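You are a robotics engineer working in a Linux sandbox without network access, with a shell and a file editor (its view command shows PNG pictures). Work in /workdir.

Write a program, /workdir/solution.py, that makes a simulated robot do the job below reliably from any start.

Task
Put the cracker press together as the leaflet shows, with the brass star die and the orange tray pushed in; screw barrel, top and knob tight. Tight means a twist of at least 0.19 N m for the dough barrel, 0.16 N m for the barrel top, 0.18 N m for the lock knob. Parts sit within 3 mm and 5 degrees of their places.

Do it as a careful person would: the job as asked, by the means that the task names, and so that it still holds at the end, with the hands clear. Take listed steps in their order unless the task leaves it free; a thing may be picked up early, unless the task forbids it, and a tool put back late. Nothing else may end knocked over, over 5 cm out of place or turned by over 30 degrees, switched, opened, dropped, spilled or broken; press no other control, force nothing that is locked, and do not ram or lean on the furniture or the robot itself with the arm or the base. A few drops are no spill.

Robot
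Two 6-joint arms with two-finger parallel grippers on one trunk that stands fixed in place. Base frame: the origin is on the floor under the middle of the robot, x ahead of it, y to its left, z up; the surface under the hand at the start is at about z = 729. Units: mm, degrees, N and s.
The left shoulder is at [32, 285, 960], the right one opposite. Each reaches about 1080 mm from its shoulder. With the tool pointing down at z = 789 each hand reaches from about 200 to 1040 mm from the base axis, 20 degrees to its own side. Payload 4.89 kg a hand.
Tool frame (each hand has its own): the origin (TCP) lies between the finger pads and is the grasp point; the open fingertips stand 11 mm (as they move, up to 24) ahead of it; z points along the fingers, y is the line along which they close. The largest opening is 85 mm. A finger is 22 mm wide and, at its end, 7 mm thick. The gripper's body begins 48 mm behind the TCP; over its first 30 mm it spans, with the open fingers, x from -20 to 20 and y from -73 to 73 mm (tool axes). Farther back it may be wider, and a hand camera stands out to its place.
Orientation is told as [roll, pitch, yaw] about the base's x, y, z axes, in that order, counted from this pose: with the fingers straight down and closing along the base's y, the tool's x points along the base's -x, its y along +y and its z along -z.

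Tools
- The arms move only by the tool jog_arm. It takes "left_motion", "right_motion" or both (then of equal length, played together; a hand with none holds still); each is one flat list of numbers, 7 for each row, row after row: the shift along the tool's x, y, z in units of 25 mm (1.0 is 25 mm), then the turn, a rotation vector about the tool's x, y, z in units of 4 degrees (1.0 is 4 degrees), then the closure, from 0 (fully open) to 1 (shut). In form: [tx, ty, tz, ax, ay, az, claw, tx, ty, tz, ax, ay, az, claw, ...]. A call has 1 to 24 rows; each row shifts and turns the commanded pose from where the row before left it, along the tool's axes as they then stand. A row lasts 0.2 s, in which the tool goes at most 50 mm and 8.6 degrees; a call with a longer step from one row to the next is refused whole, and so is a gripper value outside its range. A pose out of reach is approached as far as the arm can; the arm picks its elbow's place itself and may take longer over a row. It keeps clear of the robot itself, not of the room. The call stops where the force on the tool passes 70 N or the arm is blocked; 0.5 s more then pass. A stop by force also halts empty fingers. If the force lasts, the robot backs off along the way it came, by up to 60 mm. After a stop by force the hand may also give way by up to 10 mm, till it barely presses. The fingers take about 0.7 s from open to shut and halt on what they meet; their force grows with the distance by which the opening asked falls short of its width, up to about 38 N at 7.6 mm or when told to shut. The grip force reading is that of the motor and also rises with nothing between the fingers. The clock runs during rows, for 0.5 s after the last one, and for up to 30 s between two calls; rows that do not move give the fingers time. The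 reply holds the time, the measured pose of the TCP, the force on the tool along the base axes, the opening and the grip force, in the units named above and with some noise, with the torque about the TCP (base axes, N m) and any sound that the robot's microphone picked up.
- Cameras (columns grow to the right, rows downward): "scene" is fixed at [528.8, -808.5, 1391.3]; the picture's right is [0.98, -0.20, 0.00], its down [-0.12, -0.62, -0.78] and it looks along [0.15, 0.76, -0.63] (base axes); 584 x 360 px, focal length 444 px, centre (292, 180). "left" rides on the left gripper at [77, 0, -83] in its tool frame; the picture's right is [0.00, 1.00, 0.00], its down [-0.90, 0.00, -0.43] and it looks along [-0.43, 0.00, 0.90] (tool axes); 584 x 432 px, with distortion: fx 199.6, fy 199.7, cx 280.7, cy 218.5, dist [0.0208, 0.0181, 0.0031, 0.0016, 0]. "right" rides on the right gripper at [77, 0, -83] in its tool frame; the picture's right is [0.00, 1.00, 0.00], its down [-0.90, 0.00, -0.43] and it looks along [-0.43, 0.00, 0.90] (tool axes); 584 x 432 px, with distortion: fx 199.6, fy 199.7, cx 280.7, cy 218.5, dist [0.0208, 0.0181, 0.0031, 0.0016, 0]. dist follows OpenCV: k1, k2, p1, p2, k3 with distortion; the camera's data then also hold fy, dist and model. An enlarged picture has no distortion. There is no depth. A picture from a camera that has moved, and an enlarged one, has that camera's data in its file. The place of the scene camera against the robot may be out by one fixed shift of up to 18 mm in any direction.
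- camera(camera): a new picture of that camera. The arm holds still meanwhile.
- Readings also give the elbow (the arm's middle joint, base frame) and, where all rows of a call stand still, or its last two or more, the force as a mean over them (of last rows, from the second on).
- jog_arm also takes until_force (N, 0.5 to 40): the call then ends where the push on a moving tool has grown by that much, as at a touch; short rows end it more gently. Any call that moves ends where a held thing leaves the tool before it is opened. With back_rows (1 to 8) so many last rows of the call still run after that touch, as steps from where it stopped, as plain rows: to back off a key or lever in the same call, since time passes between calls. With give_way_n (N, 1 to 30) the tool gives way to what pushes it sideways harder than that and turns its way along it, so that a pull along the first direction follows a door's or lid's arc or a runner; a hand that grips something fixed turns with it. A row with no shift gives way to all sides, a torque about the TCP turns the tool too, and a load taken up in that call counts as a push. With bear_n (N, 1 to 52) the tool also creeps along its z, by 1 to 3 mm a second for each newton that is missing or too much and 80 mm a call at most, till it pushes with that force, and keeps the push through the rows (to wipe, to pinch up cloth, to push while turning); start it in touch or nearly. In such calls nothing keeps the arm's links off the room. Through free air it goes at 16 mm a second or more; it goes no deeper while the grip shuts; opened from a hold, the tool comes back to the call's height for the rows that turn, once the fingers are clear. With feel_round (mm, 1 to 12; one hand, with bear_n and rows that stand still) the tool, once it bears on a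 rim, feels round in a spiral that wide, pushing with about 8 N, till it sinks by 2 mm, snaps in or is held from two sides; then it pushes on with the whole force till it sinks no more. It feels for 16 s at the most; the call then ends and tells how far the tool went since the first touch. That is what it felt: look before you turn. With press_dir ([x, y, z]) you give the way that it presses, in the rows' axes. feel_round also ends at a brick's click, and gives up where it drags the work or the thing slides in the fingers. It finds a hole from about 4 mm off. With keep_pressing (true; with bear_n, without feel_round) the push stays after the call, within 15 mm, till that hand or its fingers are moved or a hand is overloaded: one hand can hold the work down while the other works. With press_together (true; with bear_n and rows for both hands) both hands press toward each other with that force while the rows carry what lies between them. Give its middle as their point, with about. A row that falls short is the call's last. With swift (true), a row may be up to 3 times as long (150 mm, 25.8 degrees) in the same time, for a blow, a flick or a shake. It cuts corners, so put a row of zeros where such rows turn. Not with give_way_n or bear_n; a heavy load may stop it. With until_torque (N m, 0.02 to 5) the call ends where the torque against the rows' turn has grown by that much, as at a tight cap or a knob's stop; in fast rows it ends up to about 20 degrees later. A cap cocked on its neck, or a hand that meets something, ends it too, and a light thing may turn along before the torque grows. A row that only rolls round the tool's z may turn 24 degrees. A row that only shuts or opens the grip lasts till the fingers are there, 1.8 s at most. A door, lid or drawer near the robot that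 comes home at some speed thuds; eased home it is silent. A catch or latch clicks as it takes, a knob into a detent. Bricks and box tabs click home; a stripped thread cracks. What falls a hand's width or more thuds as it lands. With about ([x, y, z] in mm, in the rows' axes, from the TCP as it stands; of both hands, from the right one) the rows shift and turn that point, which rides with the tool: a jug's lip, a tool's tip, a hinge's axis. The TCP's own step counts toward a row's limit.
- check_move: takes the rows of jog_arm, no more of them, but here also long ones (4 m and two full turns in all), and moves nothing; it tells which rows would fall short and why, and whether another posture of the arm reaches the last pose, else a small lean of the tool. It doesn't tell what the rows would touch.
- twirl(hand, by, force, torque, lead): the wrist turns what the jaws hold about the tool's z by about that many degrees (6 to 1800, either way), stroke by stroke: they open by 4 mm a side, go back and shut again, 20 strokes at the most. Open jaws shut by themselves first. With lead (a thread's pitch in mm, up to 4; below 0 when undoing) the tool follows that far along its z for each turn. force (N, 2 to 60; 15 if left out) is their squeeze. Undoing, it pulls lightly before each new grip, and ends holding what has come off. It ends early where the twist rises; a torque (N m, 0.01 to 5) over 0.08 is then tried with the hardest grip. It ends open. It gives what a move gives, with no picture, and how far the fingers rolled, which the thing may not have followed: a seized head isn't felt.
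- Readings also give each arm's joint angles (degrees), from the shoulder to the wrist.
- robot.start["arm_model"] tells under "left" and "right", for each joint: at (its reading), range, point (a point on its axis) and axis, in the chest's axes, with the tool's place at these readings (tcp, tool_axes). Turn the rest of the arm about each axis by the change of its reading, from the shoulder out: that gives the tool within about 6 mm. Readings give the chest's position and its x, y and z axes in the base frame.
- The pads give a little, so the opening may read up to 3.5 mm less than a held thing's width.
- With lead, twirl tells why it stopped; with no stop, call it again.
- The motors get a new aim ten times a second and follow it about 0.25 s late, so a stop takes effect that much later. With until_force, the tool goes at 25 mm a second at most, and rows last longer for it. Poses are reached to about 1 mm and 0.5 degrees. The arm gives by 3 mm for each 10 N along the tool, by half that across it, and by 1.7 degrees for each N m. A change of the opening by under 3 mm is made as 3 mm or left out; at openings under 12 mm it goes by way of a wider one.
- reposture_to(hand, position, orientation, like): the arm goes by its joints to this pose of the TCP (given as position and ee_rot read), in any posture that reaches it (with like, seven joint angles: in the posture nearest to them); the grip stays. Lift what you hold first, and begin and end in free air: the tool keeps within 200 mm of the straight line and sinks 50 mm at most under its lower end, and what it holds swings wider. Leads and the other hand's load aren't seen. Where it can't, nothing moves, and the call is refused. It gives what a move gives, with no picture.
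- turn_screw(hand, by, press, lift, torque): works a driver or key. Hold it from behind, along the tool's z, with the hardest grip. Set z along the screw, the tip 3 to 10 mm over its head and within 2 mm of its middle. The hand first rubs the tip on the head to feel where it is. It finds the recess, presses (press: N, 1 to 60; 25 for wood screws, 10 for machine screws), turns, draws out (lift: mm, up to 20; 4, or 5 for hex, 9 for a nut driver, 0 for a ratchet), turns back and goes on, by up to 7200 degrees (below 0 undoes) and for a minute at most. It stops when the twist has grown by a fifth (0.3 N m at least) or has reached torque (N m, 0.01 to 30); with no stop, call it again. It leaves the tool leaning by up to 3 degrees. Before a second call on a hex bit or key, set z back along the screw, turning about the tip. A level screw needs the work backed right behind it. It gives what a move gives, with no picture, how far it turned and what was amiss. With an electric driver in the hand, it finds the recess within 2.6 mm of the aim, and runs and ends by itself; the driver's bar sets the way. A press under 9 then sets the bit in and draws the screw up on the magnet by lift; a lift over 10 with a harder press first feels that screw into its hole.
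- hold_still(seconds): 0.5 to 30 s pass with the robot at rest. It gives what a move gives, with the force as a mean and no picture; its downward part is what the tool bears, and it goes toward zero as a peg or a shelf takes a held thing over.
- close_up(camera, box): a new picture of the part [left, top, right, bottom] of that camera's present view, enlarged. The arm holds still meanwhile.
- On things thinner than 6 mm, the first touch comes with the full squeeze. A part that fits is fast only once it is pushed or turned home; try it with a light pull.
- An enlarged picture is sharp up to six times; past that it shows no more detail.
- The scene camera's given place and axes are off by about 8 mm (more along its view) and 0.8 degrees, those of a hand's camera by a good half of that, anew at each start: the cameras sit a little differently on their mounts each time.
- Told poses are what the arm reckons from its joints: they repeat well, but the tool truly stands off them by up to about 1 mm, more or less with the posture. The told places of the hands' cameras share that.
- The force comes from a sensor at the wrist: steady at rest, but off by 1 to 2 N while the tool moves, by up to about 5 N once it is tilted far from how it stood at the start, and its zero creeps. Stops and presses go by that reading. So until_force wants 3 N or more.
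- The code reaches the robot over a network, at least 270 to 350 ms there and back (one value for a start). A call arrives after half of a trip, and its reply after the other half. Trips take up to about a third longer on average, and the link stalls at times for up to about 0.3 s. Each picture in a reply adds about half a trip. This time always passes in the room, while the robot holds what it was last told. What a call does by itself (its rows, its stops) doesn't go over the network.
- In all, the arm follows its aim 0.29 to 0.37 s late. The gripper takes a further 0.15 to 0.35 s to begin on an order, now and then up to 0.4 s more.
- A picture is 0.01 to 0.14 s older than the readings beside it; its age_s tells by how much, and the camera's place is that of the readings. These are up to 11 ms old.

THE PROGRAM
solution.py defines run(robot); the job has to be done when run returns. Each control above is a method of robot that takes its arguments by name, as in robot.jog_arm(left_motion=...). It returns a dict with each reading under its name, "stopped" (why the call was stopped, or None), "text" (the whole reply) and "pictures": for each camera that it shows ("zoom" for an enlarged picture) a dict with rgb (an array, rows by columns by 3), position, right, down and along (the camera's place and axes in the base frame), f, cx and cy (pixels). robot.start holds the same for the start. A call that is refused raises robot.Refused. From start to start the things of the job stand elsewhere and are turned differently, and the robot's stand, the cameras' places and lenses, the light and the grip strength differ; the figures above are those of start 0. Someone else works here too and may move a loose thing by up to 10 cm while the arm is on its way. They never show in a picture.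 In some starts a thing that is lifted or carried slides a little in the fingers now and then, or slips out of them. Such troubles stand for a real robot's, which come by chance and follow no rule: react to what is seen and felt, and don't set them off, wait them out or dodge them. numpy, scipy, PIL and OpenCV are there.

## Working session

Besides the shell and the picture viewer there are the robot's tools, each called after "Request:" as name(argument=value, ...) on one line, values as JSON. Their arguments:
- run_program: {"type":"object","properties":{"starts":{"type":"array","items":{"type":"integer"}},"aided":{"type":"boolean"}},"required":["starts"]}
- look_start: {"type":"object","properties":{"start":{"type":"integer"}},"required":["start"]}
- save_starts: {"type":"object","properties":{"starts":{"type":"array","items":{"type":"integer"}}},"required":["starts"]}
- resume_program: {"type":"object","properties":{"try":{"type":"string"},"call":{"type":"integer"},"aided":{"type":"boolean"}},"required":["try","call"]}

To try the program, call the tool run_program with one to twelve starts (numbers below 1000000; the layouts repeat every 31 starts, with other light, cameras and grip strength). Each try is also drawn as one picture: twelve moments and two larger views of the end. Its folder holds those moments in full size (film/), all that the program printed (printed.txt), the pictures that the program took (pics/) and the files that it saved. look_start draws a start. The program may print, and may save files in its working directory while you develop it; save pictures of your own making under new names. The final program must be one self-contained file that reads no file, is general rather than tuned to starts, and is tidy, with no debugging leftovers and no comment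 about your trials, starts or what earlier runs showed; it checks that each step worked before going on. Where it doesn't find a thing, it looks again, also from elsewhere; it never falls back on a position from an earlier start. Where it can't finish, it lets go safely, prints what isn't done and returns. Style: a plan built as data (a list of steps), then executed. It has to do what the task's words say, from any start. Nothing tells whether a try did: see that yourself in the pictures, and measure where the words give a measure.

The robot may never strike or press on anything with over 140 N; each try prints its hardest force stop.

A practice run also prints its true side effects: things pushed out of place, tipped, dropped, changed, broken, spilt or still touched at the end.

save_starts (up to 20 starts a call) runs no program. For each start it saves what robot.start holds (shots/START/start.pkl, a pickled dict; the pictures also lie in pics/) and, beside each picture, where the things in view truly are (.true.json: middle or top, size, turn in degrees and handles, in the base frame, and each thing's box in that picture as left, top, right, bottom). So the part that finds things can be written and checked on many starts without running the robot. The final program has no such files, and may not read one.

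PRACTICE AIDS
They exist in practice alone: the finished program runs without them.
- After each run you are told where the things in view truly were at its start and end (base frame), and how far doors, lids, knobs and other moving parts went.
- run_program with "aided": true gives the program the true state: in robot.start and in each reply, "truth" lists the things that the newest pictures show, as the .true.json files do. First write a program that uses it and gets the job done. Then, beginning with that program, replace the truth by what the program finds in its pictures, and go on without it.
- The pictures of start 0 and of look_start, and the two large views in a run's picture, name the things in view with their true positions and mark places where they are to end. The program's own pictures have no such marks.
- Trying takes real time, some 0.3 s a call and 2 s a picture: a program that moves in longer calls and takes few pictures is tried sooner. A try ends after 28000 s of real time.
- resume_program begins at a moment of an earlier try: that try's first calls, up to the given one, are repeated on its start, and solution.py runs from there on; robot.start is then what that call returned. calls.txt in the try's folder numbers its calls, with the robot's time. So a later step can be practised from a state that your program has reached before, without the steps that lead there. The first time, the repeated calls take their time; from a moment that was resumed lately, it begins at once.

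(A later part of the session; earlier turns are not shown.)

```bash
cd /workdir && cat src/09*
```

```text
# ---------------------------------------------------------------- mounting

# What each part is lined up with, its way in as (y, z) in the stand's frame, a height over its seat
# that it cannot come down to while it is caught on a rim, and how its pose may be measured once it is in.
Fitting = collections.namedtuple("Fitting", "base path slack leeway")
FITTINGS = {
    "tray": Fitting("stand", [(RUNWAY, 105), (RUNWAY, 28), (RUNWAY, 12), (-19, 12)], 2.5, FLAT),
    "star die": Fitting("stand", [(0, 130), (0, 104), (0, 88)], 2.1, FREE),
    "barrel": Fitting("stand", [(0, 140), (0, 113), (0, 85.4)], 2.8, FREE),
    "plunger": Fitting("barrel", [(0, 215), (0, 194), (0, 102)], 5, LEVEL),
    "top": Fitting("barrel", [(0, 255), (0, 242), (0, 173.8)], 3.5, FREE),
    "handle": Fitting("top", [(0, 255), (0, 242), (0, 205.5)], 4, LEVEL),
    "knob": Fitting("top", [(0, 255), (0, 242), (0, 227.5)], 2.8, FREE),
}


def toward_helper(cell):
    """The heading of the handle at which the arm that does not turn the knob can best hold it."""
    helper = cell.driver.other
    return helper.bearing(place(cell.stand.pose)) + 10 * helper.inward


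def along_bridge(cell):
    return heading(cell.stand.pose[:3, 0])


def path_of(cell, part):
    """The poses of a part on its way in; the handle is turned like the square shank."""
    frame = cell.stand.pose
    if part.name == "handle":
        shank = spun_like(cell.things["plunger"].pose, turn(Z, toward_helper(cell)), 90)
        frame = shift(place(frame)) @ turn(Z, heading(shank[:3, 0]))
    return [frame @ shift(0, y, z) for y, z in FITTINGS[part.name].path]


def joint_of(cell, part):
    """The middle and radius of a ball round a part and the top of what it is lined up with."""
    base = cell.things[FITTINGS[part.name].base]
    points = np.vstack([carry(part.pose, part.shape.skin), carry(base.pose, circle(40, base.shape.height - 20))])
    middle = (points.min(0) + points.max(0)) / 2
    return middle, np.linalg.norm(points - middle, axis=1).max() + 6


def anchor_views(cell, part, views):
    """Tie views to what a part is lined up with, so that the cameras' errors drop out between the two."""
    base = cell.things[FITTINGS[part.name].base]
    for view in views[1:]:
        view.doubt = 2
    pose, quality = fit(base, base.pose, views, SHIFTING, 4, 0.12)
    if quality < 0.8 * CREDIBLE:
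        raise Trouble("the stand is no longer where it was")
    cell.stand.put(shift(place(pose) - place(base.pose)) @ cell.stand.pose)
    for view in views:
        view.anchor()


def sight(arm):
    """Measure the part in a hand against the press, from both hands' cameras; tells whether it was seen."""
    views = [camera.photograph(*joint_of(arm.cell, arm.load)) for camera in (arm, arm.other)]
    anchor_views(arm.cell, arm.load, views)
    return measure_load(arm, views)


def watch(arm, point):
    """Bring the other hand's camera to where it sees past this hand's fingers, from the side."""
    bearings = arm.other.bearing(point) + arm.other.inward * np.arange(-20, 51, 10)
    awkward = np.abs(np.abs(wrap(bearings - heading(arm.pose[:3, 1]), 180)) - 40)
    bearing = bearings[np.argmin(awkward + arm.cell.chance.uniform(0, 15, len(bearings)))]
    arm.other.face(point, slant(bearing, 65), 290, room=50)


def is_at(part, goal):
    """Whether a part is where it would be if it sat at a goal; of the tray, the bridge lets less be seen."""
    error = motion(spun_like(goal, part.pose, 1 if part.name == "star die" else SYMMETRY[part.name]), part.pose)
    return (length(error[:2]) < (3.5 if part.name == "tray" else 2.5) and abs(error[2]) < FITTINGS[part.name].slack
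            and length(error[3:] * (1, 1, 0.4)) < 4.5)


def lower(arm, goal):
    """Lower a part onto its seat, feeling for the opening where it meets a rim; tells whether it went straight in."""
    def height():
        return arm.load.pose[2, 3] - goal[2, 3]

    pressing = {"bear_n": 6, "press_dir": (-arm.pose[2, :3]).tolist()}
    for again in range(3):
        arm.glide(shift(0, 0, -height() - 3) @ arm.aim, 9, until_force=4)
        arm.play([arm.aim] * 5, **pressing)
        if height() < FITTINGS[arm.load.name].slack:
            return not again
        arm.play([arm.aim] * 3, feel_round=3, **pressing)
    return False


def slide_in(arm, runway, goal):
    """Set the tray's nose on the stand's base, feel for the gap between the rails and push it in up to the stop."""
    arm.glide(shift(0, 0, -2) @ hand_for(arm.load, runway), 8, until_force=3)
    start, way = shift(0, 0, 1) @ arm.aim, unit(place(goal) - place(runway))
    for aside in 0, -1.2, 1.2, -2.4, 2.4, -3.6, 3.6:
        arm.glide(shift(aside * np.cross(Z, way)) @ start, 15)
        if not arm.glide(shift(18 * way) @ arm.aim, 6, until_force=4):
            rest = (place(goal) - place(arm.load.pose)) @ way
            return (arm.glide(shift((rest - 8) * way) @ arm.aim, 25, until_force=8)
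                    or arm.glide(shift(13 * way) @ arm.aim, 6, until_force=5))
    return False


def insert(move):
    """Bring the part in hand to its place on the press and leave it there."""
    arm, cell, part = move.arm, move.arm.cell, move.arm.load
    path = path_of(cell, part)
    arm.travel(path[0] @ inverse(path[-1]) @ move.goal @ inverse(part.offset))
    watch(arm, place(path[1]))
    sight(arm)
    for _ in range(3):
        arm.glide(hand_for(part, path_of(cell, part)[1]), 25, until_force=6)
        if not sight(arm) or length(place(part.offset @ move.grip)) > 7:
            raise Trouble(f"the {part.name} has slid in the fingers")
        path = path_of(cell, part)
        arm.glide(shift(0, 0, -6) @ hand_for(part, path[1]), 15)
        felt_home = (slide_in if part.name == "tray" else lower)(arm, *path[2:])
        if not (felt_home and is_at(part, path[-1])):
            sight(arm)
        if is_at(part, path_of(cell, part)[-1]):
            return let_go(arm)
        withdraw(arm)
    raise Trouble(f"the {part.name} does not go in")


def withdraw(arm):
    """Take the part in hand back out of the press, if it is in it."""
    path = [place(pose) for pose in path_of(arm.cell, arm.load)]
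    for outer, inner in reversed(list(zip(path[1:], path[2:]))):
        way, along = outer - place(arm.load.pose), unit(outer - inner)
        if 0 < way @ along < length(outer - inner) + 8 and length(np.cross(way, along)) < 15:
            arm.glide(shift(way @ along * along) @ arm.aim, 25, until_force=15)


def confirm(cell, part, goal):
    """Look at a part from two sides and note that it is on the press, if it sits at a pose in the stand's frame."""
    part.put(spun_like(cell.stand.pose @ goal, part.pose, SYMMETRY[part.name]))
    middle, radius = joint_of(cell, part)
    views = look_round(cell.nearest_arm(middle), middle, radius, 220 + radius, [(-40, 50), (40, 50)])
    anchor_views(cell, part, views)
    pose, quality = fit(part, part.pose, views, FITTINGS[part.name].leeway, 4, 0.15)
    part.put(pose)
    if quality < 0.7 * CREDIBLE or not is_at(part, cell.stand.pose @ goal):
        raise Trouble(f"the {part.name} does not sit in its place")
    part.put(spun_like(cell.stand.pose @ goal, pose, 1), cell.stand)


def fetch(cell, part):
    """Pick a part up in a grip that can mount it, first setting it down anew where no such grip can be had."""
    path = path_of(cell, part)
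    leaves = grip_costs(cell, part, path)
    for _ in range(6):
        settle(cell, part)
        takes = resting_costs(cell, part, part.pose)
        move = best_move(cell, part, takes, leaves, path[-1])
        detour = best_stopover(cell, part, takes, leaves) if move.cost > 40 else move
        if detour.cost + 25 > move.cost:
            pick_up(move, part)
            return move
        if np.isfinite(detour.cost):
            pick_up(detour, part)
            set_down(detour)
        else:
            shove(cell, part)
        locate(cell, part)
    raise Trouble(f"the {part.name} cannot be brought into a fitting grip")


def mount(cell, name):
    part = cell.things[name]
    position_stand(cell)
    locate(cell, part)
    if not is_at(part, path_of(cell, part)[-1]):
        insert(fetch(cell, part))
    confirm(cell, part, inverse(cell.stand.pose) @ path_of(cell, part)[-1])


def recheck(cell, name):
    """See that a loose part has stayed in its place, and mount it anew if it has not."""
    position_stand(cell)
    try:
        confirm(cell, cell.things[name], shift(0, *FITTINGS[name].path[-1]))
    except Trouble:
        mount(cell, name)


def find_shank(cell):
    """Measure how the plunger's square shank is turned."""
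    plunger = cell.things["plunger"]
    position_stand(cell)
    shank = carry(plunger.pose, (0, 0, 111))
    views = look_round(cell.nearest_arm(shank), shank, 30, 200, [(-35, 60), (0, 60), (35, 60)])
    pose, quality = best_fit(plunger, [plunger.pose @ turn(Z, a) for a in range(0, 90, 15)], views, LEVEL, 2, 0.1)
    if quality < 0.8 * CREDIBLE:
        raise Trouble("the plunger's shank is not to be seen")
    plunger.put(spun_like(plunger.pose, pose, 1), cell.stand)


# ---------------------------------------------------------------- screwing

# For each screwed part: the twist that counts as tight and the one to aim for, the least and the greatest
# angle to turn it on by, its height when it is tight, and the height of the fingertips that turn it.
Thread = collections.namedtuple("Thread", "tight aim steps height tips")
THREADS = {
    "barrel": Thread(0.19, 0.29, (2.5, 10), 81.4, 146),
    "top": Thread(0.16, 0.4, (1.2, 1.4), 169.4, 172),
    "knob": Thread(0.18, 0.42, (8, 10), 221.4, 225.5),
}


class Wrench:
    """A hand that stands on the press's axis and turns one of its parts; turns and twists count clockwise."""

    def __init__(self, cell, part):
        position_stand(cell)
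        self.part, self.arm = part, cell.driver
        self.opening = WIDTHS[part.name] + GAP
        self.arm.other.park()
        self.arm.grip(self.opening)
        height = THREADS[part.name].tips + fingertip(WIDTHS[part.name])
        self.centre = carry(cell.stand.pose, height * Z)
        self.arm.travel(shift(0, 0, 45) @ self.upright(70))
        views = [self.arm.photograph(part.middle, part.shape.radius + 10)]
        self.arm.spin(-180)
        views.append(self.arm.photograph(part.middle, part.shape.radius + 10))
        pose, quality = fit(part, part.pose, views, SHIFTING, 3)
        if quality < 0.8 * CREDIBLE:
            raise Trouble(f"the {part.name} is no longer where it was")
        self.centre[:2] = carry(pose, part.shape.middle)[:2]
        reach_for(self.arm, self.upright(-110))
        self.zero = 0

    def upright(self, roll):
        pose = pointing_down(self.centre)
        return pose @ turn(Z, roll - self.arm.roll(pose))

    def leeway(self):
        return 160 - self.arm.roll(self.arm.aim)

    def regrip(self, roll=-160):
        arm = self.arm
        arm.grip(self.opening)
        arm.spin(roll - arm.roll(arm.aim))
        arm.glide(self.upright(roll))
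        self.zero += self.twist()
        arm.clasp(self.part)

    def lift(self):
        """Take a fresh grip with room to turn both ways, and take the part's weight."""
        self.regrip(-40)
        self.arm.glide(shift(0, 0, 2.5) @ self.arm.aim, 10)

    def twist(self, angle=0):
        """Turn on by an angle and feel the twist that then stands."""
        self.arm.play([self.arm.aim @ turn(Z, share * angle) for share in (0.3, 0.7, 1, 1, 1)])
        return self.arm.read("torque")[2] - self.zero

    def run_down(self):
        """Turn the part, stroke by stroke, until it begins to resist."""
        self.regrip()
        for _ in range(16):
            stopped = self.arm.spin(self.leeway(), 15, bear_n=4, until_torque=0.1)
            if stopped and any(self.twist(5) > 0.08 for _ in range(7) if self.leeway() > 0):
                return
            if self.leeway() < 40:
                self.regrip()
        raise Trouble(f"the thread of the {self.part.name} does not take")

    def draw_up(self):
        """Tighten the part until, in a fresh grip, it at once resists with well over the twist that counts as tight."""
        thread = THREADS[self.part.name]
        for fresh in range(4):
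            self.regrip()
            twists = [self.twist(2.5)]
            while len(twists) < 20 and twists[-1] < thread.aim:
                twists.append(self.twist(np.clip(33 * (thread.tight + 0.1 - max(twists)), *thread.steps)))
            if fresh and max(twists) > thread.tight + 0.04:
                return
        raise Trouble(f"the {self.part.name} does not get tight")


def tighten(cell, name):
    wrench = Wrench(cell, cell.things[name])
    wrench.run_down()
    wrench.draw_up()
    let_go(wrench.arm)
    confirm(cell, wrench.part, shift(0, 0, THREADS[name].height))


def steady_handle(arm):
    """Close a hand loosely round one end of the handle, so that the plunger cannot turn."""
    handle = arm.cell.things["handle"]
    poses = np.array([handle.pose @ turn(Z, end) @ grip for pitch in (70, 64, 58) for end in (0, 180)
                      for grip in grips_at("handle", (-42, 0, 8), -pitch, 0)[:1]])
    arm.grip(WIDTHS["handle"] + GAP)
    goal = arm.cheapest(poses, np.arange(len(poses)), 3, STANDOFF)
    if goal is None:
        raise Trouble("the free hand cannot get at the handle")
    arm.travel(goal @ shift(0, 0, -STANDOFF))
    reach_for(arm, goal)
    arm.grip(WIDTHS["handle"] + 4)


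def turn_handle(cell, wanted, tolerance):
    """Turn the handle by its knob until it has the heading that the function wanted gives."""
    handle = cell.things["handle"]
    for _ in range(5):
        position_stand(cell)
        views = look_round(cell.nearest_arm(handle.middle), handle.middle, 75, 260, [(-40, 35), (40, 35)])
        pose, quality = best_fit(handle, [handle.pose @ turn(Z, a) for a in range(0, 180, 10)], views, LEVEL)
        if quality < CREDIBLE:
            continue
        handle.put(spun_like(handle.pose, pose, 0.1), cell.stand)
        if abs(wrap(heading(handle.pose[:3, 0]) - wanted(cell), 180)) < tolerance:
            return
        wrench = Wrench(cell, cell.things["knob"])
        wrench.lift()
        wrench.arm.spin(wrap(heading(handle.pose[:3, 0]) - wanted(cell), 180), 3, until_torque=0.12)
        handle.put(handle.pose @ turn(Z, -40 - wrench.arm.roll(wrench.arm.pose)), cell.stand)
        let_go(wrench.arm)
    raise Trouble("the handle does not turn as it should")


def lock_knob(cell):
    """Tighten the knob against the other hand, with the shank in the middle of its play in the handle.

    The plunger turns with the loose knob while it hangs free, and stays behind while it is pressed on the die.
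    """
    turn_handle(cell, toward_helper, 25)
    wrench = Wrench(cell, cell.things["knob"])
    arm = wrench.arm
    steady_handle(arm.other)
    wrench.run_down()
    wrench.lift()
    arm.spin(-80, 6)
    arm.spin(10, 2)
    arm.play([arm.aim] * 8, bear_n=8)
    arm.spin(120, 4, bear_n=8, until_torque=0.1)
    wrench.draw_up()
    let_go(arm)
    let_go(arm.other)
    confirm(cell, wrench.part, shift(0, 0, THREADS["knob"].height))
```

```bash
cd /workdir && cat src/06* ; cat dev/mk.py; ls dev; cat dev/lg
```

```text
# ----------------------------------------------------------------- finding

CREDIBLE = 0.45


def scan_table(arm, outward=0):
    """Pictures of an arm's half of the table, or of a stretch that far out from it."""
    arm.other.park()
    size = np.tile(arm.cell.lenses[arm.side]["rgb"].shape[1::-1], 2)
    views = []
    for x, y, lean in (640, 310, 14), (770, 260, 25), (770, 40, 25), (640, 90, 14):
        station = (x, -arm.inward * (y + outward), 1090) + arm.cell.chance.uniform(-15, 15, 3)
        arm.travel(pointing_down(station) @ turn(Y, -lean))
        views += [arm.enlarge(size * (left, 0, left + 0.55, 0.55)) for left in (0.035, 0.41)]
    return views


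def look_round(arm, point, radius, distance, stations):
    """Pictures of a ball from stations of bearing, lean and wrist roll, never twice from quite the same places."""
    arm.other.park()
    views = []
    for bearing, lean, *roll in stations:
        bearing += arm.bearing(point) + arm.cell.chance.uniform(-12, 12)
        arm.face(point, slant(bearing, lean), distance, *roll)
        views.append(arm.photograph(point, radius))
    return views


def leeway_of(thing):
    return LEVEL if thing.shape is BOARD or thing.name == "stand" else FREE


def spot(thing, views, low, high):
    """Note where a thing is if the views show it between two corners of the table; tells whether they do."""
    pose, quality = search(thing, views, low, high, leeway_of(thing))
    if quality > 0.8 * CREDIBLE:
        thing.put(pose)
    return quality > 0.8 * CREDIBLE


def settle(cell, thing):
    """Bring a thing that is seen a little above or within its support to rest on it."""
    gap = cell.clearance(carry(thing.pose, thing.shape.points), 0, [thing])
    if abs(gap) < 4 and thing is not cell.stand:
        thing.put(shift(0, 0, -gap) @ thing.pose)


def work_area(cell):
    corners = np.vstack([carry(board.pose, BOARD.corners) for board in cell.boards])[:, :2]
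    return corners.min(0) - 130, (place(cell.things["leaflet"].pose)[0] + 60, corners[:, 1].max() + 130)


def calibrate(cell, scans):
    """Measure on the stand how each camera sits on its hand, and on the table how it renders colours."""
    stand, views = cell.stand, list(scans)
    for arm in reversed(cell.arms):
        stations = (0, 12, -150), (70, 35, -75), (0, 45, 0), (-70, 35, 75), (0, 12, 150)
        views += look_round(arm, stand.middle, 120, 300, stations)
    for reach in 10, 3:
        stand.put(fit(stand, stand.pose, views, LEVEL, reach, calibrate=cell.arms)[0])
    cell.table = stand.pose[2, 3]
    for arm in cell.arms:
        own = [view for view in views if view.arm is arm]
        tones = np.vstack([view.tones[::8, ::8].reshape(-1, 3) for view in own])
        arm.cast = (np.median(tones[own[0].likeness("table", tones) > 0.2], 0) - TINTS["table"][0]) * (0, 1, 1)
    if min(fit(stand, stand.pose, [view], FIXED, 2)[1] for view in views[len(scans):]) < 0.8 * CREDIBLE:
        raise Trouble("the views of the stand disagree")


def survey(cell):
    """Find everything on the table."""
    for arm in cell.arms:
        arm.mount, arm.cast = np.zeros(6), np.zeros(3)
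    views = [view for arm in cell.arms for view in scan_table(arm)]
    for thing in cell.things.values():
        thing.put(None)
    if not spot(cell.stand, views, (520, -480), (1080, 600)):
        raise Trouble("the stand is not to be seen")
    y = cell.stand.middle[1]
    areas = {"left board": ((520, y), (1080, 640)), "right board": ((520, -520), (1080, y)),
             "leaflet": ((960, y - 200), (1170, y + 200))}
    spot(cell.things["leaflet"], views, *areas["leaflet"])
    calibrate(cell, views)
    for name, area in areas.items():
        if not spot(cell.things[name], views, *area):
            raise Trouble(f"the {name} is not to be seen")
        settle(cell, cell.things[name])
    cell.left_wall = max(cell.left_wall, cell.things["left board"].middle[1] + 370)
    for thing in cell.things.values():
        if thing.pose is None:
            spot(thing, views, *work_area(cell))


def take_stock(cell):
    """Look the table over again for loose things that have been moved."""
    views = [view for arm in cell.arms for view in scan_table(arm)]
    for thing in cell.things.values():
        if thing.pose is None:
            spot(thing, views, *work_area(cell))
        elif not thing.carrier and fit(thing, thing.pose, views, SHIFTING, 4)[1] < 0.8 * CREDIBLE:
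            spot(thing, views, thing.middle[:2] - 140, thing.middle[:2] + 140)


def pin_down(thing, views):
    """The best pose of a thing near where it is thought to be, and how well the views bear it out."""
    leeway, poses = leeway_of(thing), twins(thing, thing.pose)
    if leeway is FREE:
        poses += itertools.islice(guesses(thing, views, thing.middle[:2] - 21, thing.middle[:2] + 22, 3), 6)
    pose, _ = best_fit(thing, poses, views, leeway, 5 + thing.shape.radius / 15)
    pose, quality = best_fit(thing, poses + twins(thing, pose), views, leeway, 2.5)
    upright = swing(pose[:3, 2], np.copysign(Z, pose[2, 2]), carry(pose, thing.shape.middle)) @ pose
    rival = fit(thing, upright, views, LEVEL, 2.5)
    return rival if abs(wrap(tilt(pose), 180)) < 8 and rival[1] > quality - 0.05 else (pose, quality)


def study(cell, thing):
    """Measure a thing from close by where it is thought to be; tells whether it is there."""
    if thing.pose is None:
        return False
    size = thing.shape.radius
    thing.views = look_round(cell.nearest_arm(thing.middle), thing.middle, size + 18, 190 + size, [(-55, 35), (55, 35)])
    pose, quality = pin_down(thing, thing.views)
    if quality > CREDIBLE:
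        thing.put(pose)
    return quality > CREDIBLE


def seek_nearby(cell, thing):
    if thing.pose is None:
        return False
    point = np.r_[thing.middle[:2], cell.table]
    views = look_round(cell.nearest_arm(point), point, 170, 400, [(-70, 30), (0, 15), (70, 30)])
    return spot(thing, views, point[:2] - 140, point[:2] + 140)


def seek_everywhere(cell, thing):
    return spot(thing, [view for arm in cell.arms for view in scan_table(arm)], *work_area(cell))


def seek_afar(cell, thing):
    low, high = work_area(cell)
    return spot(thing, scan_table(cell.arms[1], 380), low - (0, 380), (high[0], low[1]))


def locate(cell, thing):
    """Measure where a thing is now, looking farther and farther from where it last was."""
    searches = seek_nearby, seek_everywhere, seek_afar
    if not (study(cell, thing) or any(seek(cell, thing) and study(cell, thing) for seek in searches)):
        raise Trouble(f"the {thing.name} is not to be found")
# mk.py [run first_step] [last_step]
import sys,glob,pickle,base64
src=''.join(open(f).read() for f in sorted(glob.glob('/workdir/src/[01]*.py')))
a=sys.argv[1:]
if a==['final']: open('/workdir/solution.py','w').write(src); sys.exit()
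extra=''
if a and a[-1].endswith('.py'): extra=open(a.pop()).read()
res=None;first=0
if len(a)>=2:
    first=int(a[1]); S=pickle.load(open(f'/workdir/runs/{a[0]}/dev.pkl','rb'))['states'][first]; import json; S['lens']={h:json.load(open(glob.glob(f'/workdir/runs/*_{a[0][4:]}/pics/000_{h}.json')[0])) for h in('left','right')}; res=base64.b64encode(pickle.dumps(S)); print('resume',a[0],'call',S['n']); a=a[2:]
last=int(a[0])+1 if a else None
open('/workdir/solution.py','w').write(src+open('/workdir/dev/wrap.py').read()+f'RESUME={res!r}\nPLAN=PLAN[{first}:{last}]\n'+extra)
aid.py
brief
col.py
colstat.py
drop.py
e1.py
e10.py
e11.py
e12.py
e2.py
e3.py
e4.py
e5.py
e6.py
e7.py
e8.py
e9.py
ed.py
geofit.py
geofit2.py
geofit3.py
geofit4.py
lg
lib0.py
mc.py
mk.py
ml.py
moves.py
off.py
old_shapes.py
p1.py
qs.py
s1.py
see.py
sh.py
side.py
st.py
stat.py
sv.py
top.py
tq
v1.py
v1.sh
v2.py
v3.py
v4.py
v5.py
v6.py
v7.py
v8.py
wrap.py
x1.py
#!/bin/bash
# lg run step [from] [to]
awk -v s="$2" '/^== /{f=($2==s)} f' /workdir/runs/$1/log.txt | grep -v 'face.travel\|park.travel\|scan_table.travel\|take.grip\|regrip.grip\|regrip.spin\|regrip.glide\|take.travel\|let_go.glide' | sed 's/  */ /g; s/\[ /[/g; s/ \]/]/g; s/stopped in row//; s/(\(left\|right\) hand)//; s/the torque grew.*/TORQUE/; s/true //' | awk '!(/study/ && p==$3){print} {p=(/study/)?$3:""}' | cut -c1-${W:-170} | sed -n "${3:-1},${4:-400}p"
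```

View /workdir/runs/044_start28/film.png

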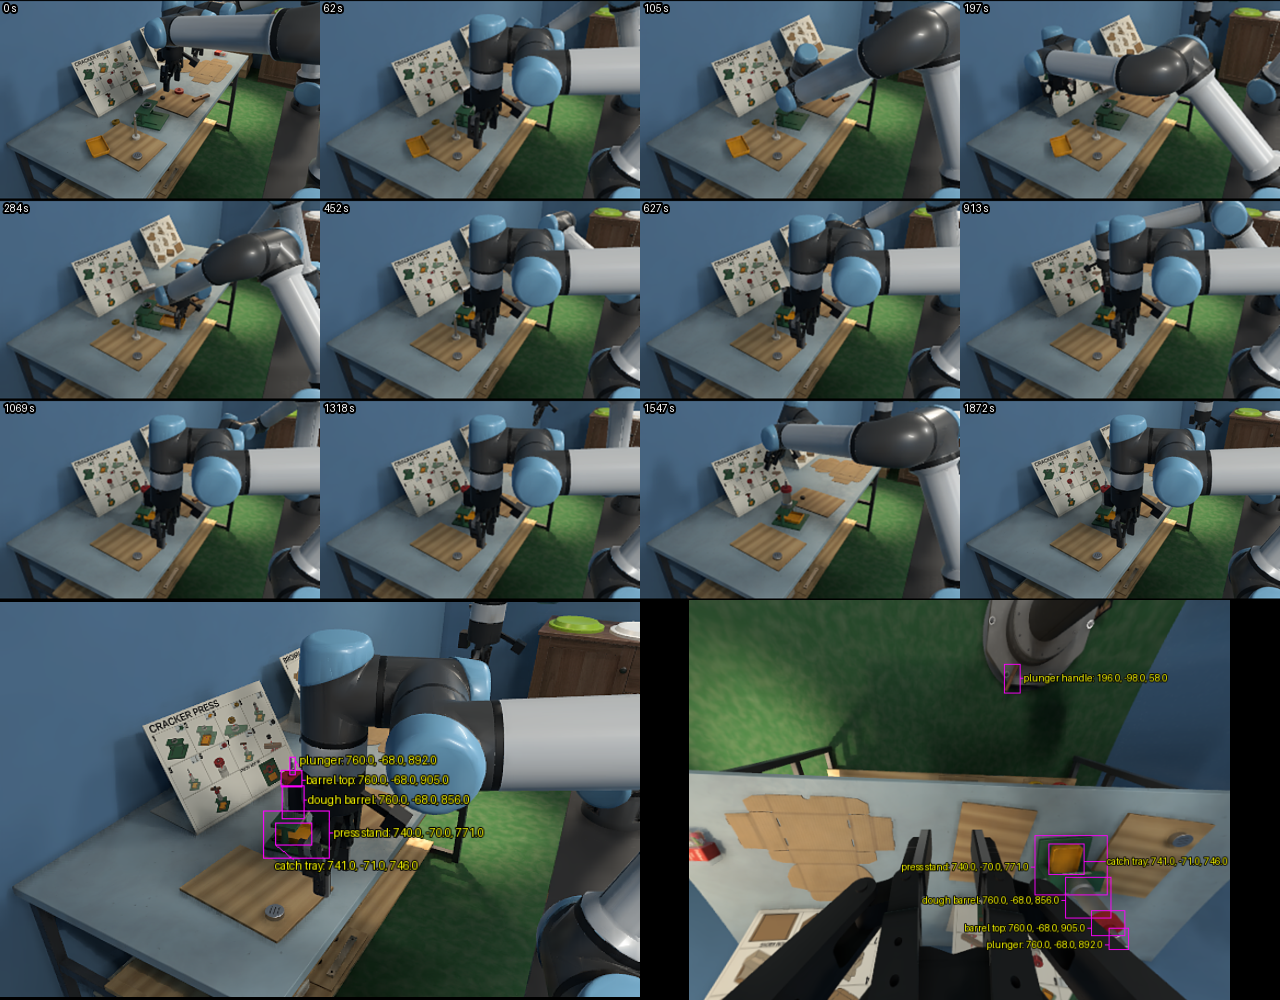

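View /workdir/runs/044_start29/film.png

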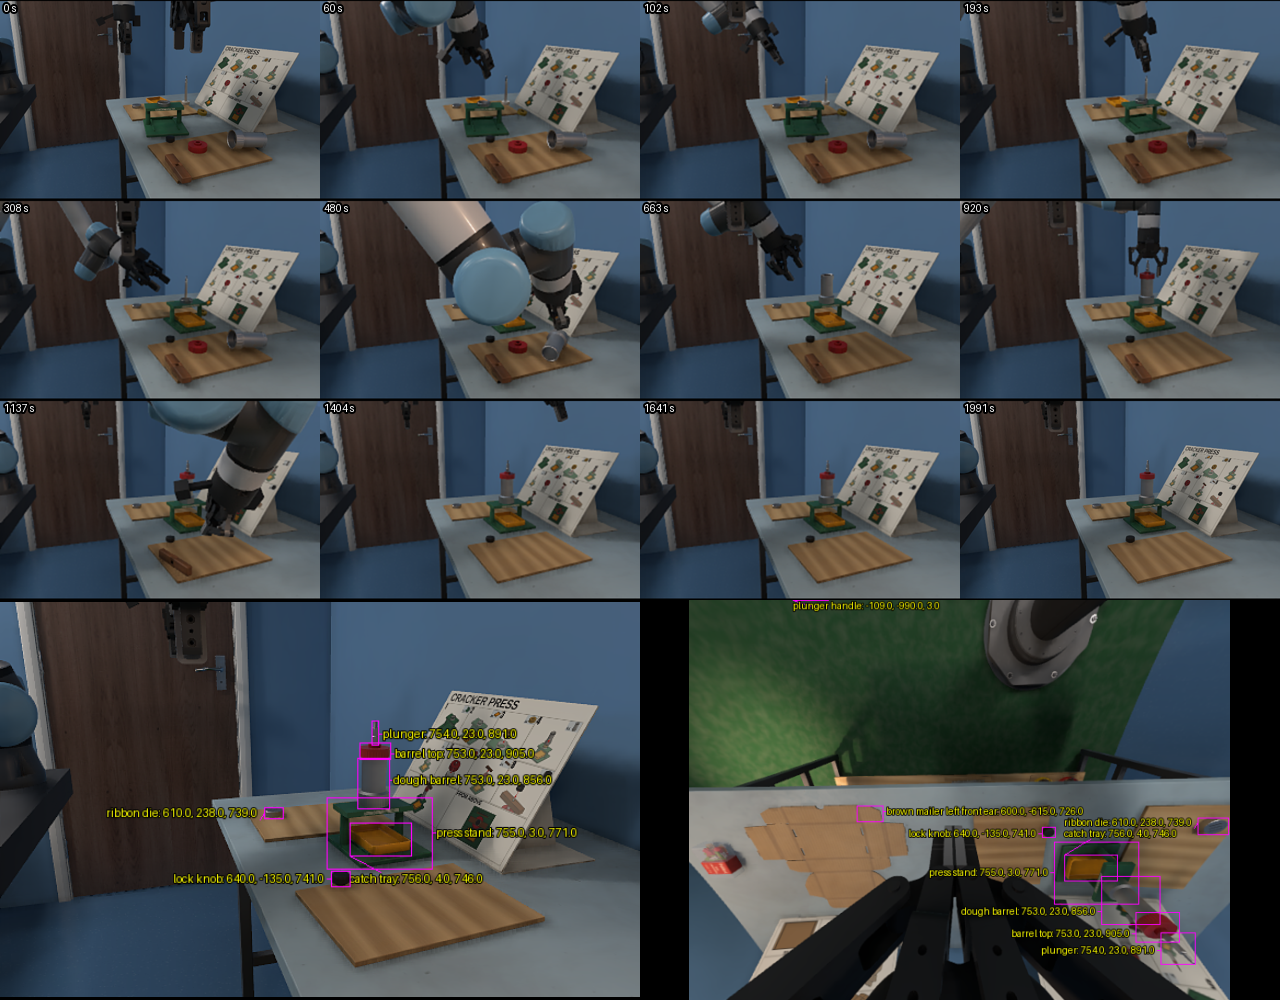

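```bash
cd /workdir && ls runs/044_start29 runs/044_start29/film; head -c 600 runs/044_start29/calls.txt; echo; awk '{print substr($0,1,170)}' runs/044_start29/calls.txt | awk 'NR>520 && NR<640' | cut -c1-110
```

```text
runs/044_start29:
calls.txt
film
film.png
pics
printed.txt
solution.py

runs/044_start29/film:
00_0s.png
01_60s.png
02_102s.png
03_193s.png
04_308s.png
05_480s.png
06_663s.png
07_920s.png
08_1137s.png
09_1404s.png
10_1641s.png
11_1991s.png
1 2.8 s jog_arm
2 6.1 s jog_arm
3 6.4 s close_up
4 6.9 s close_up
5 9.6 s jog_arm
6 9.9 s close_up
7 10.4 s close_up
8 13.7 s jog_arm
9 14.0 s close_up
10 14.5 s close_up
11 17.3 s jog_arm
12 17.6 s close_up
13 18.1 s close_up
14 22.6 s jog_arm
15 25.7 s jog_arm
16 26.0 s close_up
17 26.5 s close_up
18 29.2 s jog_arm
19 29.5 s close_up
20 30.0 s close_up
21 33.0 s jog_arm
22 33.4 s close_up
23 33.9 s close_up
24 36.5 s jog_arm
25 36.8 s close_up
26 37.3 s close_up
27 46.3 s jog_arm
28 48.6 s jog_arm
29 49.0 s close_up
30 54.5 s jog_arm
31 54.8 s close_up
32 59.9 s jog_arm
33 60.2 s close_up
34
521 1302.9 s close_up
522 1303.5 s close_up
523 1306.2 s jog_arm
524 1306.5 s close_up
525 1307.0 s close_up
526 1311.5 s jog_arm
527 1314.8 s jog_arm
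528 1315.1 s close_up
529 1315.6 s close_up
530 1318.3 s jog_arm
531 1318.6 s close_up
532 1319.0 s close_up
533 1322.4 s jog_arm
534 1322.8 s close_up
535 1323.2 s close_up
536 1326.1 s jog_arm
537 1326.4 s close_up
538 1326.9 s close_up
539 1332.8 s jog_arm
540 1338.0 s jog_arm
541 1338.3 s close_up
542 1344.2 s jog_arm
543 1344.6 s close_up
544 1350.6 s jog_arm
545 1354.3 s jog_arm
546 1354.6 s close_up
547 1359.3 s jog_arm
548 1359.6 s close_up
549 1365.4 s jog_arm
550 1365.7 s close_up
551 1369.2 s jog_arm
552 1369.5 s close_up
553 1373.2 s jog_arm
554 1373.5 s close_up
555 1377.5 s jog_arm
556 1381.0 s jog_arm
557 1381.3 s close_up
558 1381.8 s close_up
559 1384.5 s jog_arm
560 1384.8 s close_up
561 1385.3 s close_up
562 1388.5 s jog_arm
563 1388.9 s close_up
564 1389.3 s close_up
565 1392.2 s jog_arm
566 1392.5 s close_up
567 1393.0 s close_up
568 1397.4 s jog_arm
569 1400.7 s jog_arm
570 1401.0 s close_up
571 1401.5 s close_up
572 1404.2 s jog_arm
573 1404.5 s close_up
574 1404.9 s close_up
575 1408.2 s jog_arm
576 1408.5 s close_up
577 1409.0 s close_up
578 1411.7 s jog_arm
579 1412.0 s close_up
580 1412.5 s close_up
581 1419.2 s jog_arm
582 1419.5 s close_up
583 1420.0 s close_up
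584 1422.9 s jog_arm
585 1423.2 s close_up
586 1423.7 s close_up
587 1427.0 s jog_arm
588 1427.4 s close_up
589 1427.8 s close_up
590 1430.5 s jog_arm
591 1430.8 s close_up
592 1431.3 s close_up
593 1435.4 s jog_arm
594 1440.6 s jog_arm
595 1440.9 s close_up
596 1446.4 s jog_arm
597 1446.7 s close_up
598 1452.5 s jog_arm
599 1456.2 s jog_arm
600 1456.5 s close_up
601 1461.4 s jog_arm
602 1461.8 s close_up
603 1467.8 s jog_arm
604 1468.1 s close_up
605 1471.5 s jog_arm
606 1471.9 s close_up
607 1475.7 s jog_arm
608 1476.1 s close_up
609 1480.2 s jog_arm
610 1483.6 s jog_arm
611 1483.9 s close_up
612 1484.3 s close_up
613 1487.0 s jog_arm
614 1487.3 s close_up
615 1487.8 s close_up
616 1491.1 s jog_arm
617 1491.4 s close_up
618 1491.8 s close_up
619 1494.5 s jog_arm
620 1494.8 s close_up
621 1495.3 s close_up
622 1499.8 s jog_arm
623 1503.1 s jog_arm
624 1503.4 s close_up
625 1503.9 s close_up
626 1506.6 s jog_arm
627 1506.9 s close_up
628 1507.3 s close_up
629 1510.6 s jog_arm
630 1510.9 s close_up
631 1511.4 s close_up
632 1514.1 s jog_arm
633 1514.4 s close_up
634 1514.9 s close_up
635 1521.7 s jog_arm
636 1522.0 s close_up
637 1522.5 s close_up
638 1525.6 s jog_arm
639 1525.9 s close_up
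```

```bash
cd /workdir && cat dev/wrap.py
```

```text
# ======== development wrapper
import pickle,time,base64,traceback,sys
np.set_printoptions(precision=1,suppress=True,linewidth=200)
TN={'stand':'press stand','tray':'catch tray','top':'barrel top','handle':'plunger handle','knob':'lock knob','barrel':'dough barrel','left board':'press parts board','right board':'press parts board','leaflet':'press leaflet'}
class Abort(Exception): pass
class D: limit=3200; most=3; troubles=0; n=0; f=open('log.txt','w'); truth={}; views=[]; states={}; cell=None; fits=[]
def L(*a): print(*a,file=D.f,flush=True)
def state(cell):
    ref=lambda c:None if c is None else getattr(c,'side',None) or c.name
    return dict(n=D.n,table=cell.table,wall=cell.left_wall,things={n:(t.offset,ref(t.carrier)) for n,t in cell.things.items()},arms=[dict(mount=a.mount,cast=a.cast,opening=a.opening,aim=a.aim) for a in cell.arms],reading={k:v for k,v in cell.reading.items() if k not in('pictures','truth','text')})
_call=Cell.call
def call(self,control,**k):
    if self.reading['clock']-self.robot.start['clock']>D.limit or D.troubles>D.most: raise Abort
    r=_call(self,control,**k); D.n+=1
    for t in r.get('truth') or []:
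        if 'centre' in t and 'board' not in t['name']: D.truth[t['name']]=dict(t,n=D.n)
    for h in('left','right'):
        if h+'_motion' in k:
            o={a:(round(b,2) if isinstance(b,float) else b) for a,b in k.items() if 'motion' not in a and a!='press_dir'}
            ex=[l for l in r['text'].split('\n') if not l.startswith(('left_','right_','chest','clock','left joints','right joints'))]
            ex=' '.join(ex).replace('the force on the tool changed by as much as was asked','TOUCH').split('; the commanded')[0]
            fr=[f.name for f in traceback.extract_stack(limit=7)[:-1] if f.name not in('play','inner')][-2:]
            p=np.array(r[h+'_position'])-(0,0,self.table)
            L(D.n,f"{r['clock']:.0f}s",h[0],'.'.join(fr),len(k[h+'_motion'])//7,p,np.array(r[h+'_ee_rot']),'F',np.array(r[h+'_ft_force']),'Tz',r[h+'_torque'][2],'w',r[h+'_width'],r[h+'_grasp_force'] if 'clasp' in fr else '',*o.values(),ex[:200])
    return r
Cell.call=call
_vi=View.__init__
def vi(self,picture,arm):
    _vi(self,picture,arm); self.id=len(D.views); self.n=D.n
    D.views.append(dict(side=arm.side,state=state(arm.cell),truth=dict(D.truth),pic=dict(picture,rgb=cv2.imencode('.jpg',np.asarray(picture['rgb'])[...,::-1],[1,96,cv2.IMWRITE_JPEG_SAMPLING_FACTOR,cv2.IMWRITE_JPEG_SAMPLING_FACTOR_444])[1])))
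View.__init__=vi
def tell(tag,thing,pose,q,views,args=None):
    if pose is None: return L('   #',tag,thing.name,'none')
    t=D.truth.get(TN.get(thing.name,thing.name)); m=carry(pose,thing.shape.middle); s=''
    if t and t['n']>=min(v.n for v in views): s=f"err {m-t['centre']} true tilt {t.get('tilt')} yaw {t.get('yaw')}"
    D.fits.append(dict(tag=tag,name=thing.name,pose=pose,q=q,views=[(v.id,v.camera) for v in views],args=args))
    L(f'   #{len(D.fits)-1}',tag,thing.name,f'q {q:.2f}',m-(0,0,D.cell.table),f'tilt {tilt(pose):.1f} yaw {heading(pose[:3,0]):.1f}',s)
def logged(f):
    def inner(thing,pose,views,*a,**k):
        r=f(thing,pose,views,*a,**k); c=sys._getframe(1).f_code.co_name
        if c not in('best_fit','search','<listcomp>'): tell(c,thing,*r,views,(pose,a))
        return r
    return inner
fit,best_fit=logged(fit),logged(best_fit)
_search=search
def search(thing,views,*a,**k):
    r=_search(thing,views,*a,**k); tell('search',thing,*r,views); return r
_co=carry_out
def carry_out(cell,title,*a):
    D.cell=cell; i=[s[0] for s in PLAN0].index(title)
    if RESUME and not D.states:
        S=pickle.loads(base64.b64decode(RESUME)); D.n=S['n']; cell.lenses={h:dict(d,rgb=np.zeros((432,584,3))) for h,d in S['lens'].items()}; cell.table,cell.left_wall=S['table'],S['wall']
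        for n,(o,c) in S['things'].items(): cell.things[n].offset=o; cell.things[n].carrier=cell.things[c] if c else None
        for arm,d in zip(cell.arms,S['arms']): arm.__dict__.update(d)
    D.states[i]=state(cell); L('==',i,title,D.n,f'cpu {time.process_time():.0f}')
    try: return _co(cell,title,*a)
    finally: pickle.dump(dict(views=D.views,states=D.states,fits=D.fits),open('dev.pkl','wb'))
_fh=free_hands
def free_hands(cell):
    L('!!',sys.exc_info()[1]); D.troubles+=sys.exc_info()[1] is not None and not any(w in str(sys.exc_info()[1]) for w in('slipped','slid ','no longer')); _fh(cell)
_run=run
def run(robot):
    try: _run(robot)
    except Abort: print('ABORT')
PLAN0=PLAN
```

```bash
cd /workdir && awk '$2>1080 && $2<1260' runs/044_start29/calls.txt | awk '{printf "%s:%s:%s  ",$1,$2,substr($4,1,1)}'; echo; ls runs/044_start29/pics | grep png | wc -l; ls runs/044_start29/pics | grep png | sed -n '140,150p'; grep -c close_up runs/044_start29/calls.txt; awk '$2<1100' runs/044_start29/calls.txt | grep -c close_up
```

```text
419:1080.3:c  420:1085.4:j  421:1085.7:c  422:1088.5:j  423:1092.3:j  424:1095.8:j  425:1101.1:j  426:1103.6:j  427:1106.9:j  428:1107.2:c  429:1111.5:j  430:1111.8:c  431:1117.6:j  432:1117.9:c  433:1121.6:j  434:1121.9:c  435:1125.8:j  436:1126.1:c  437:1131.8:j  438:1132.1:c  439:1137.2:j  440:1137.5:c  441:1139.7:j  442:1143.1:j  443:1146.8:j  444:1152.1:j  445:1154.5:j  446:1157.9:j  447:1158.2:c  448:1162.9:j  449:1163.2:c  450:1169.2:j  451:1169.5:c  452:1173.2:j  453:1173.5:c  454:1177.0:j  455:1177.3:c  456:1182.8:j  457:1183.1:c  458:1188.0:j  459:1188.3:c  460:1190.5:j  461:1194.1:j  462:1197.8:j  463:1203.1:j  464:1205.6:j  465:1208.9:j  466:1209.2:c  467:1214.5:j  468:1214.8:c  469:1220.7:j  470:1221.0:c  471:1224.5:j  472:1224.8:c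  473:1228.7:j  474:1229.0:c  475:1233.2:j  476:1236.8:j  477:1237.1:c  478:1237.5:c  479:1240.2:j  480:1240.6:c  481:1241.0:c  482:1244.3:j  483:1244.6:c  484:1245.1:c  485:1248.0:j  486:1248.3:c  487:1248.8:c  488:1253.3:j  489:1256.4:j  490:1256.7:c  491:1257.2:c  
381
532_zoom.png
533_zoom.png
535_zoom.png
536_zoom.png
538_zoom.png
539_zoom.png
541_zoom.png
542_zoom.png
545_zoom.png
546_zoom.png
548_zoom.png
378
117
```

```bash
cd /workdir && cat > dev/tile.py <<'E'
import sys,glob,cv2,numpy as np,os
run=sys.argv[1]; a,b=int(sys.argv[2]),int(sys.argv[3])
fs=[f for f in sorted(glob.glob(f'/workdir/runs/{run}/pics/*_zoom.png')) if a<=int(os.path.basename(f).split('_')[0])<=b][:20]
ims=[]
for f in fs:
    im=cv2.resize(cv2.imread(f),(300,222)); cv2.putText(im,os.path.basename(f).split('_')[0],(3,16),0,.55,(0,255,255),2); ims.append(im)
while len(ims)%5: ims.append(ims[0]*0)
cv2.imwrite('/workdir/tmp/a.png',np.vstack([np.hstack(ims[i:i+5]) for i in range(0,len(ims),5)]))
E
python dev/tile.py 044_start29 425 480
```

```text
(no output)
```

View /workdir/tmp/a.png

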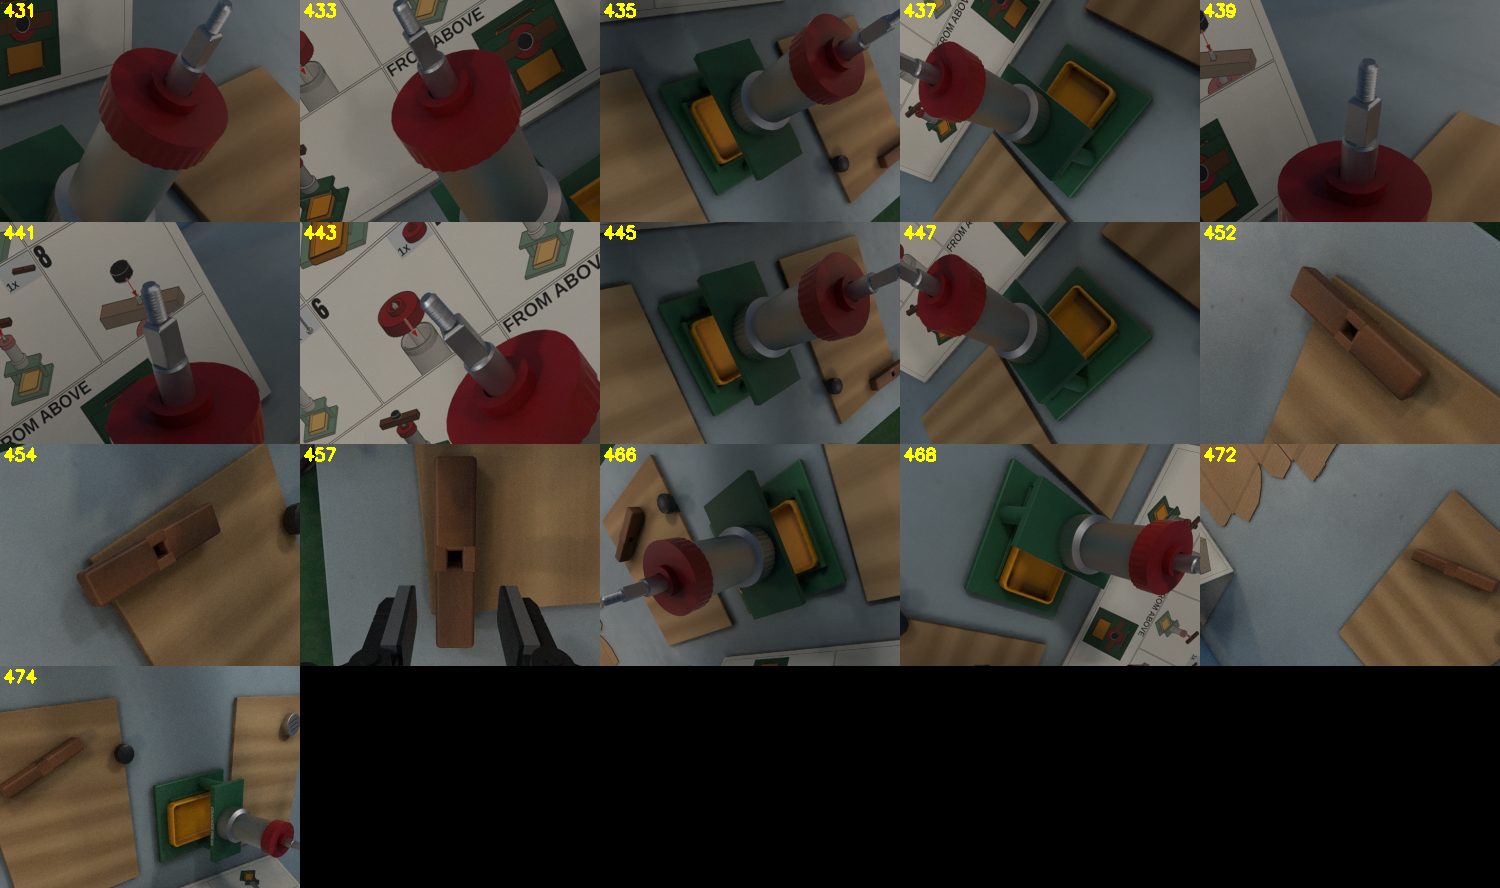

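```bash
cd /workdir && python dev/tile.py 044_start29 475 530
```

```text
(no output)
```

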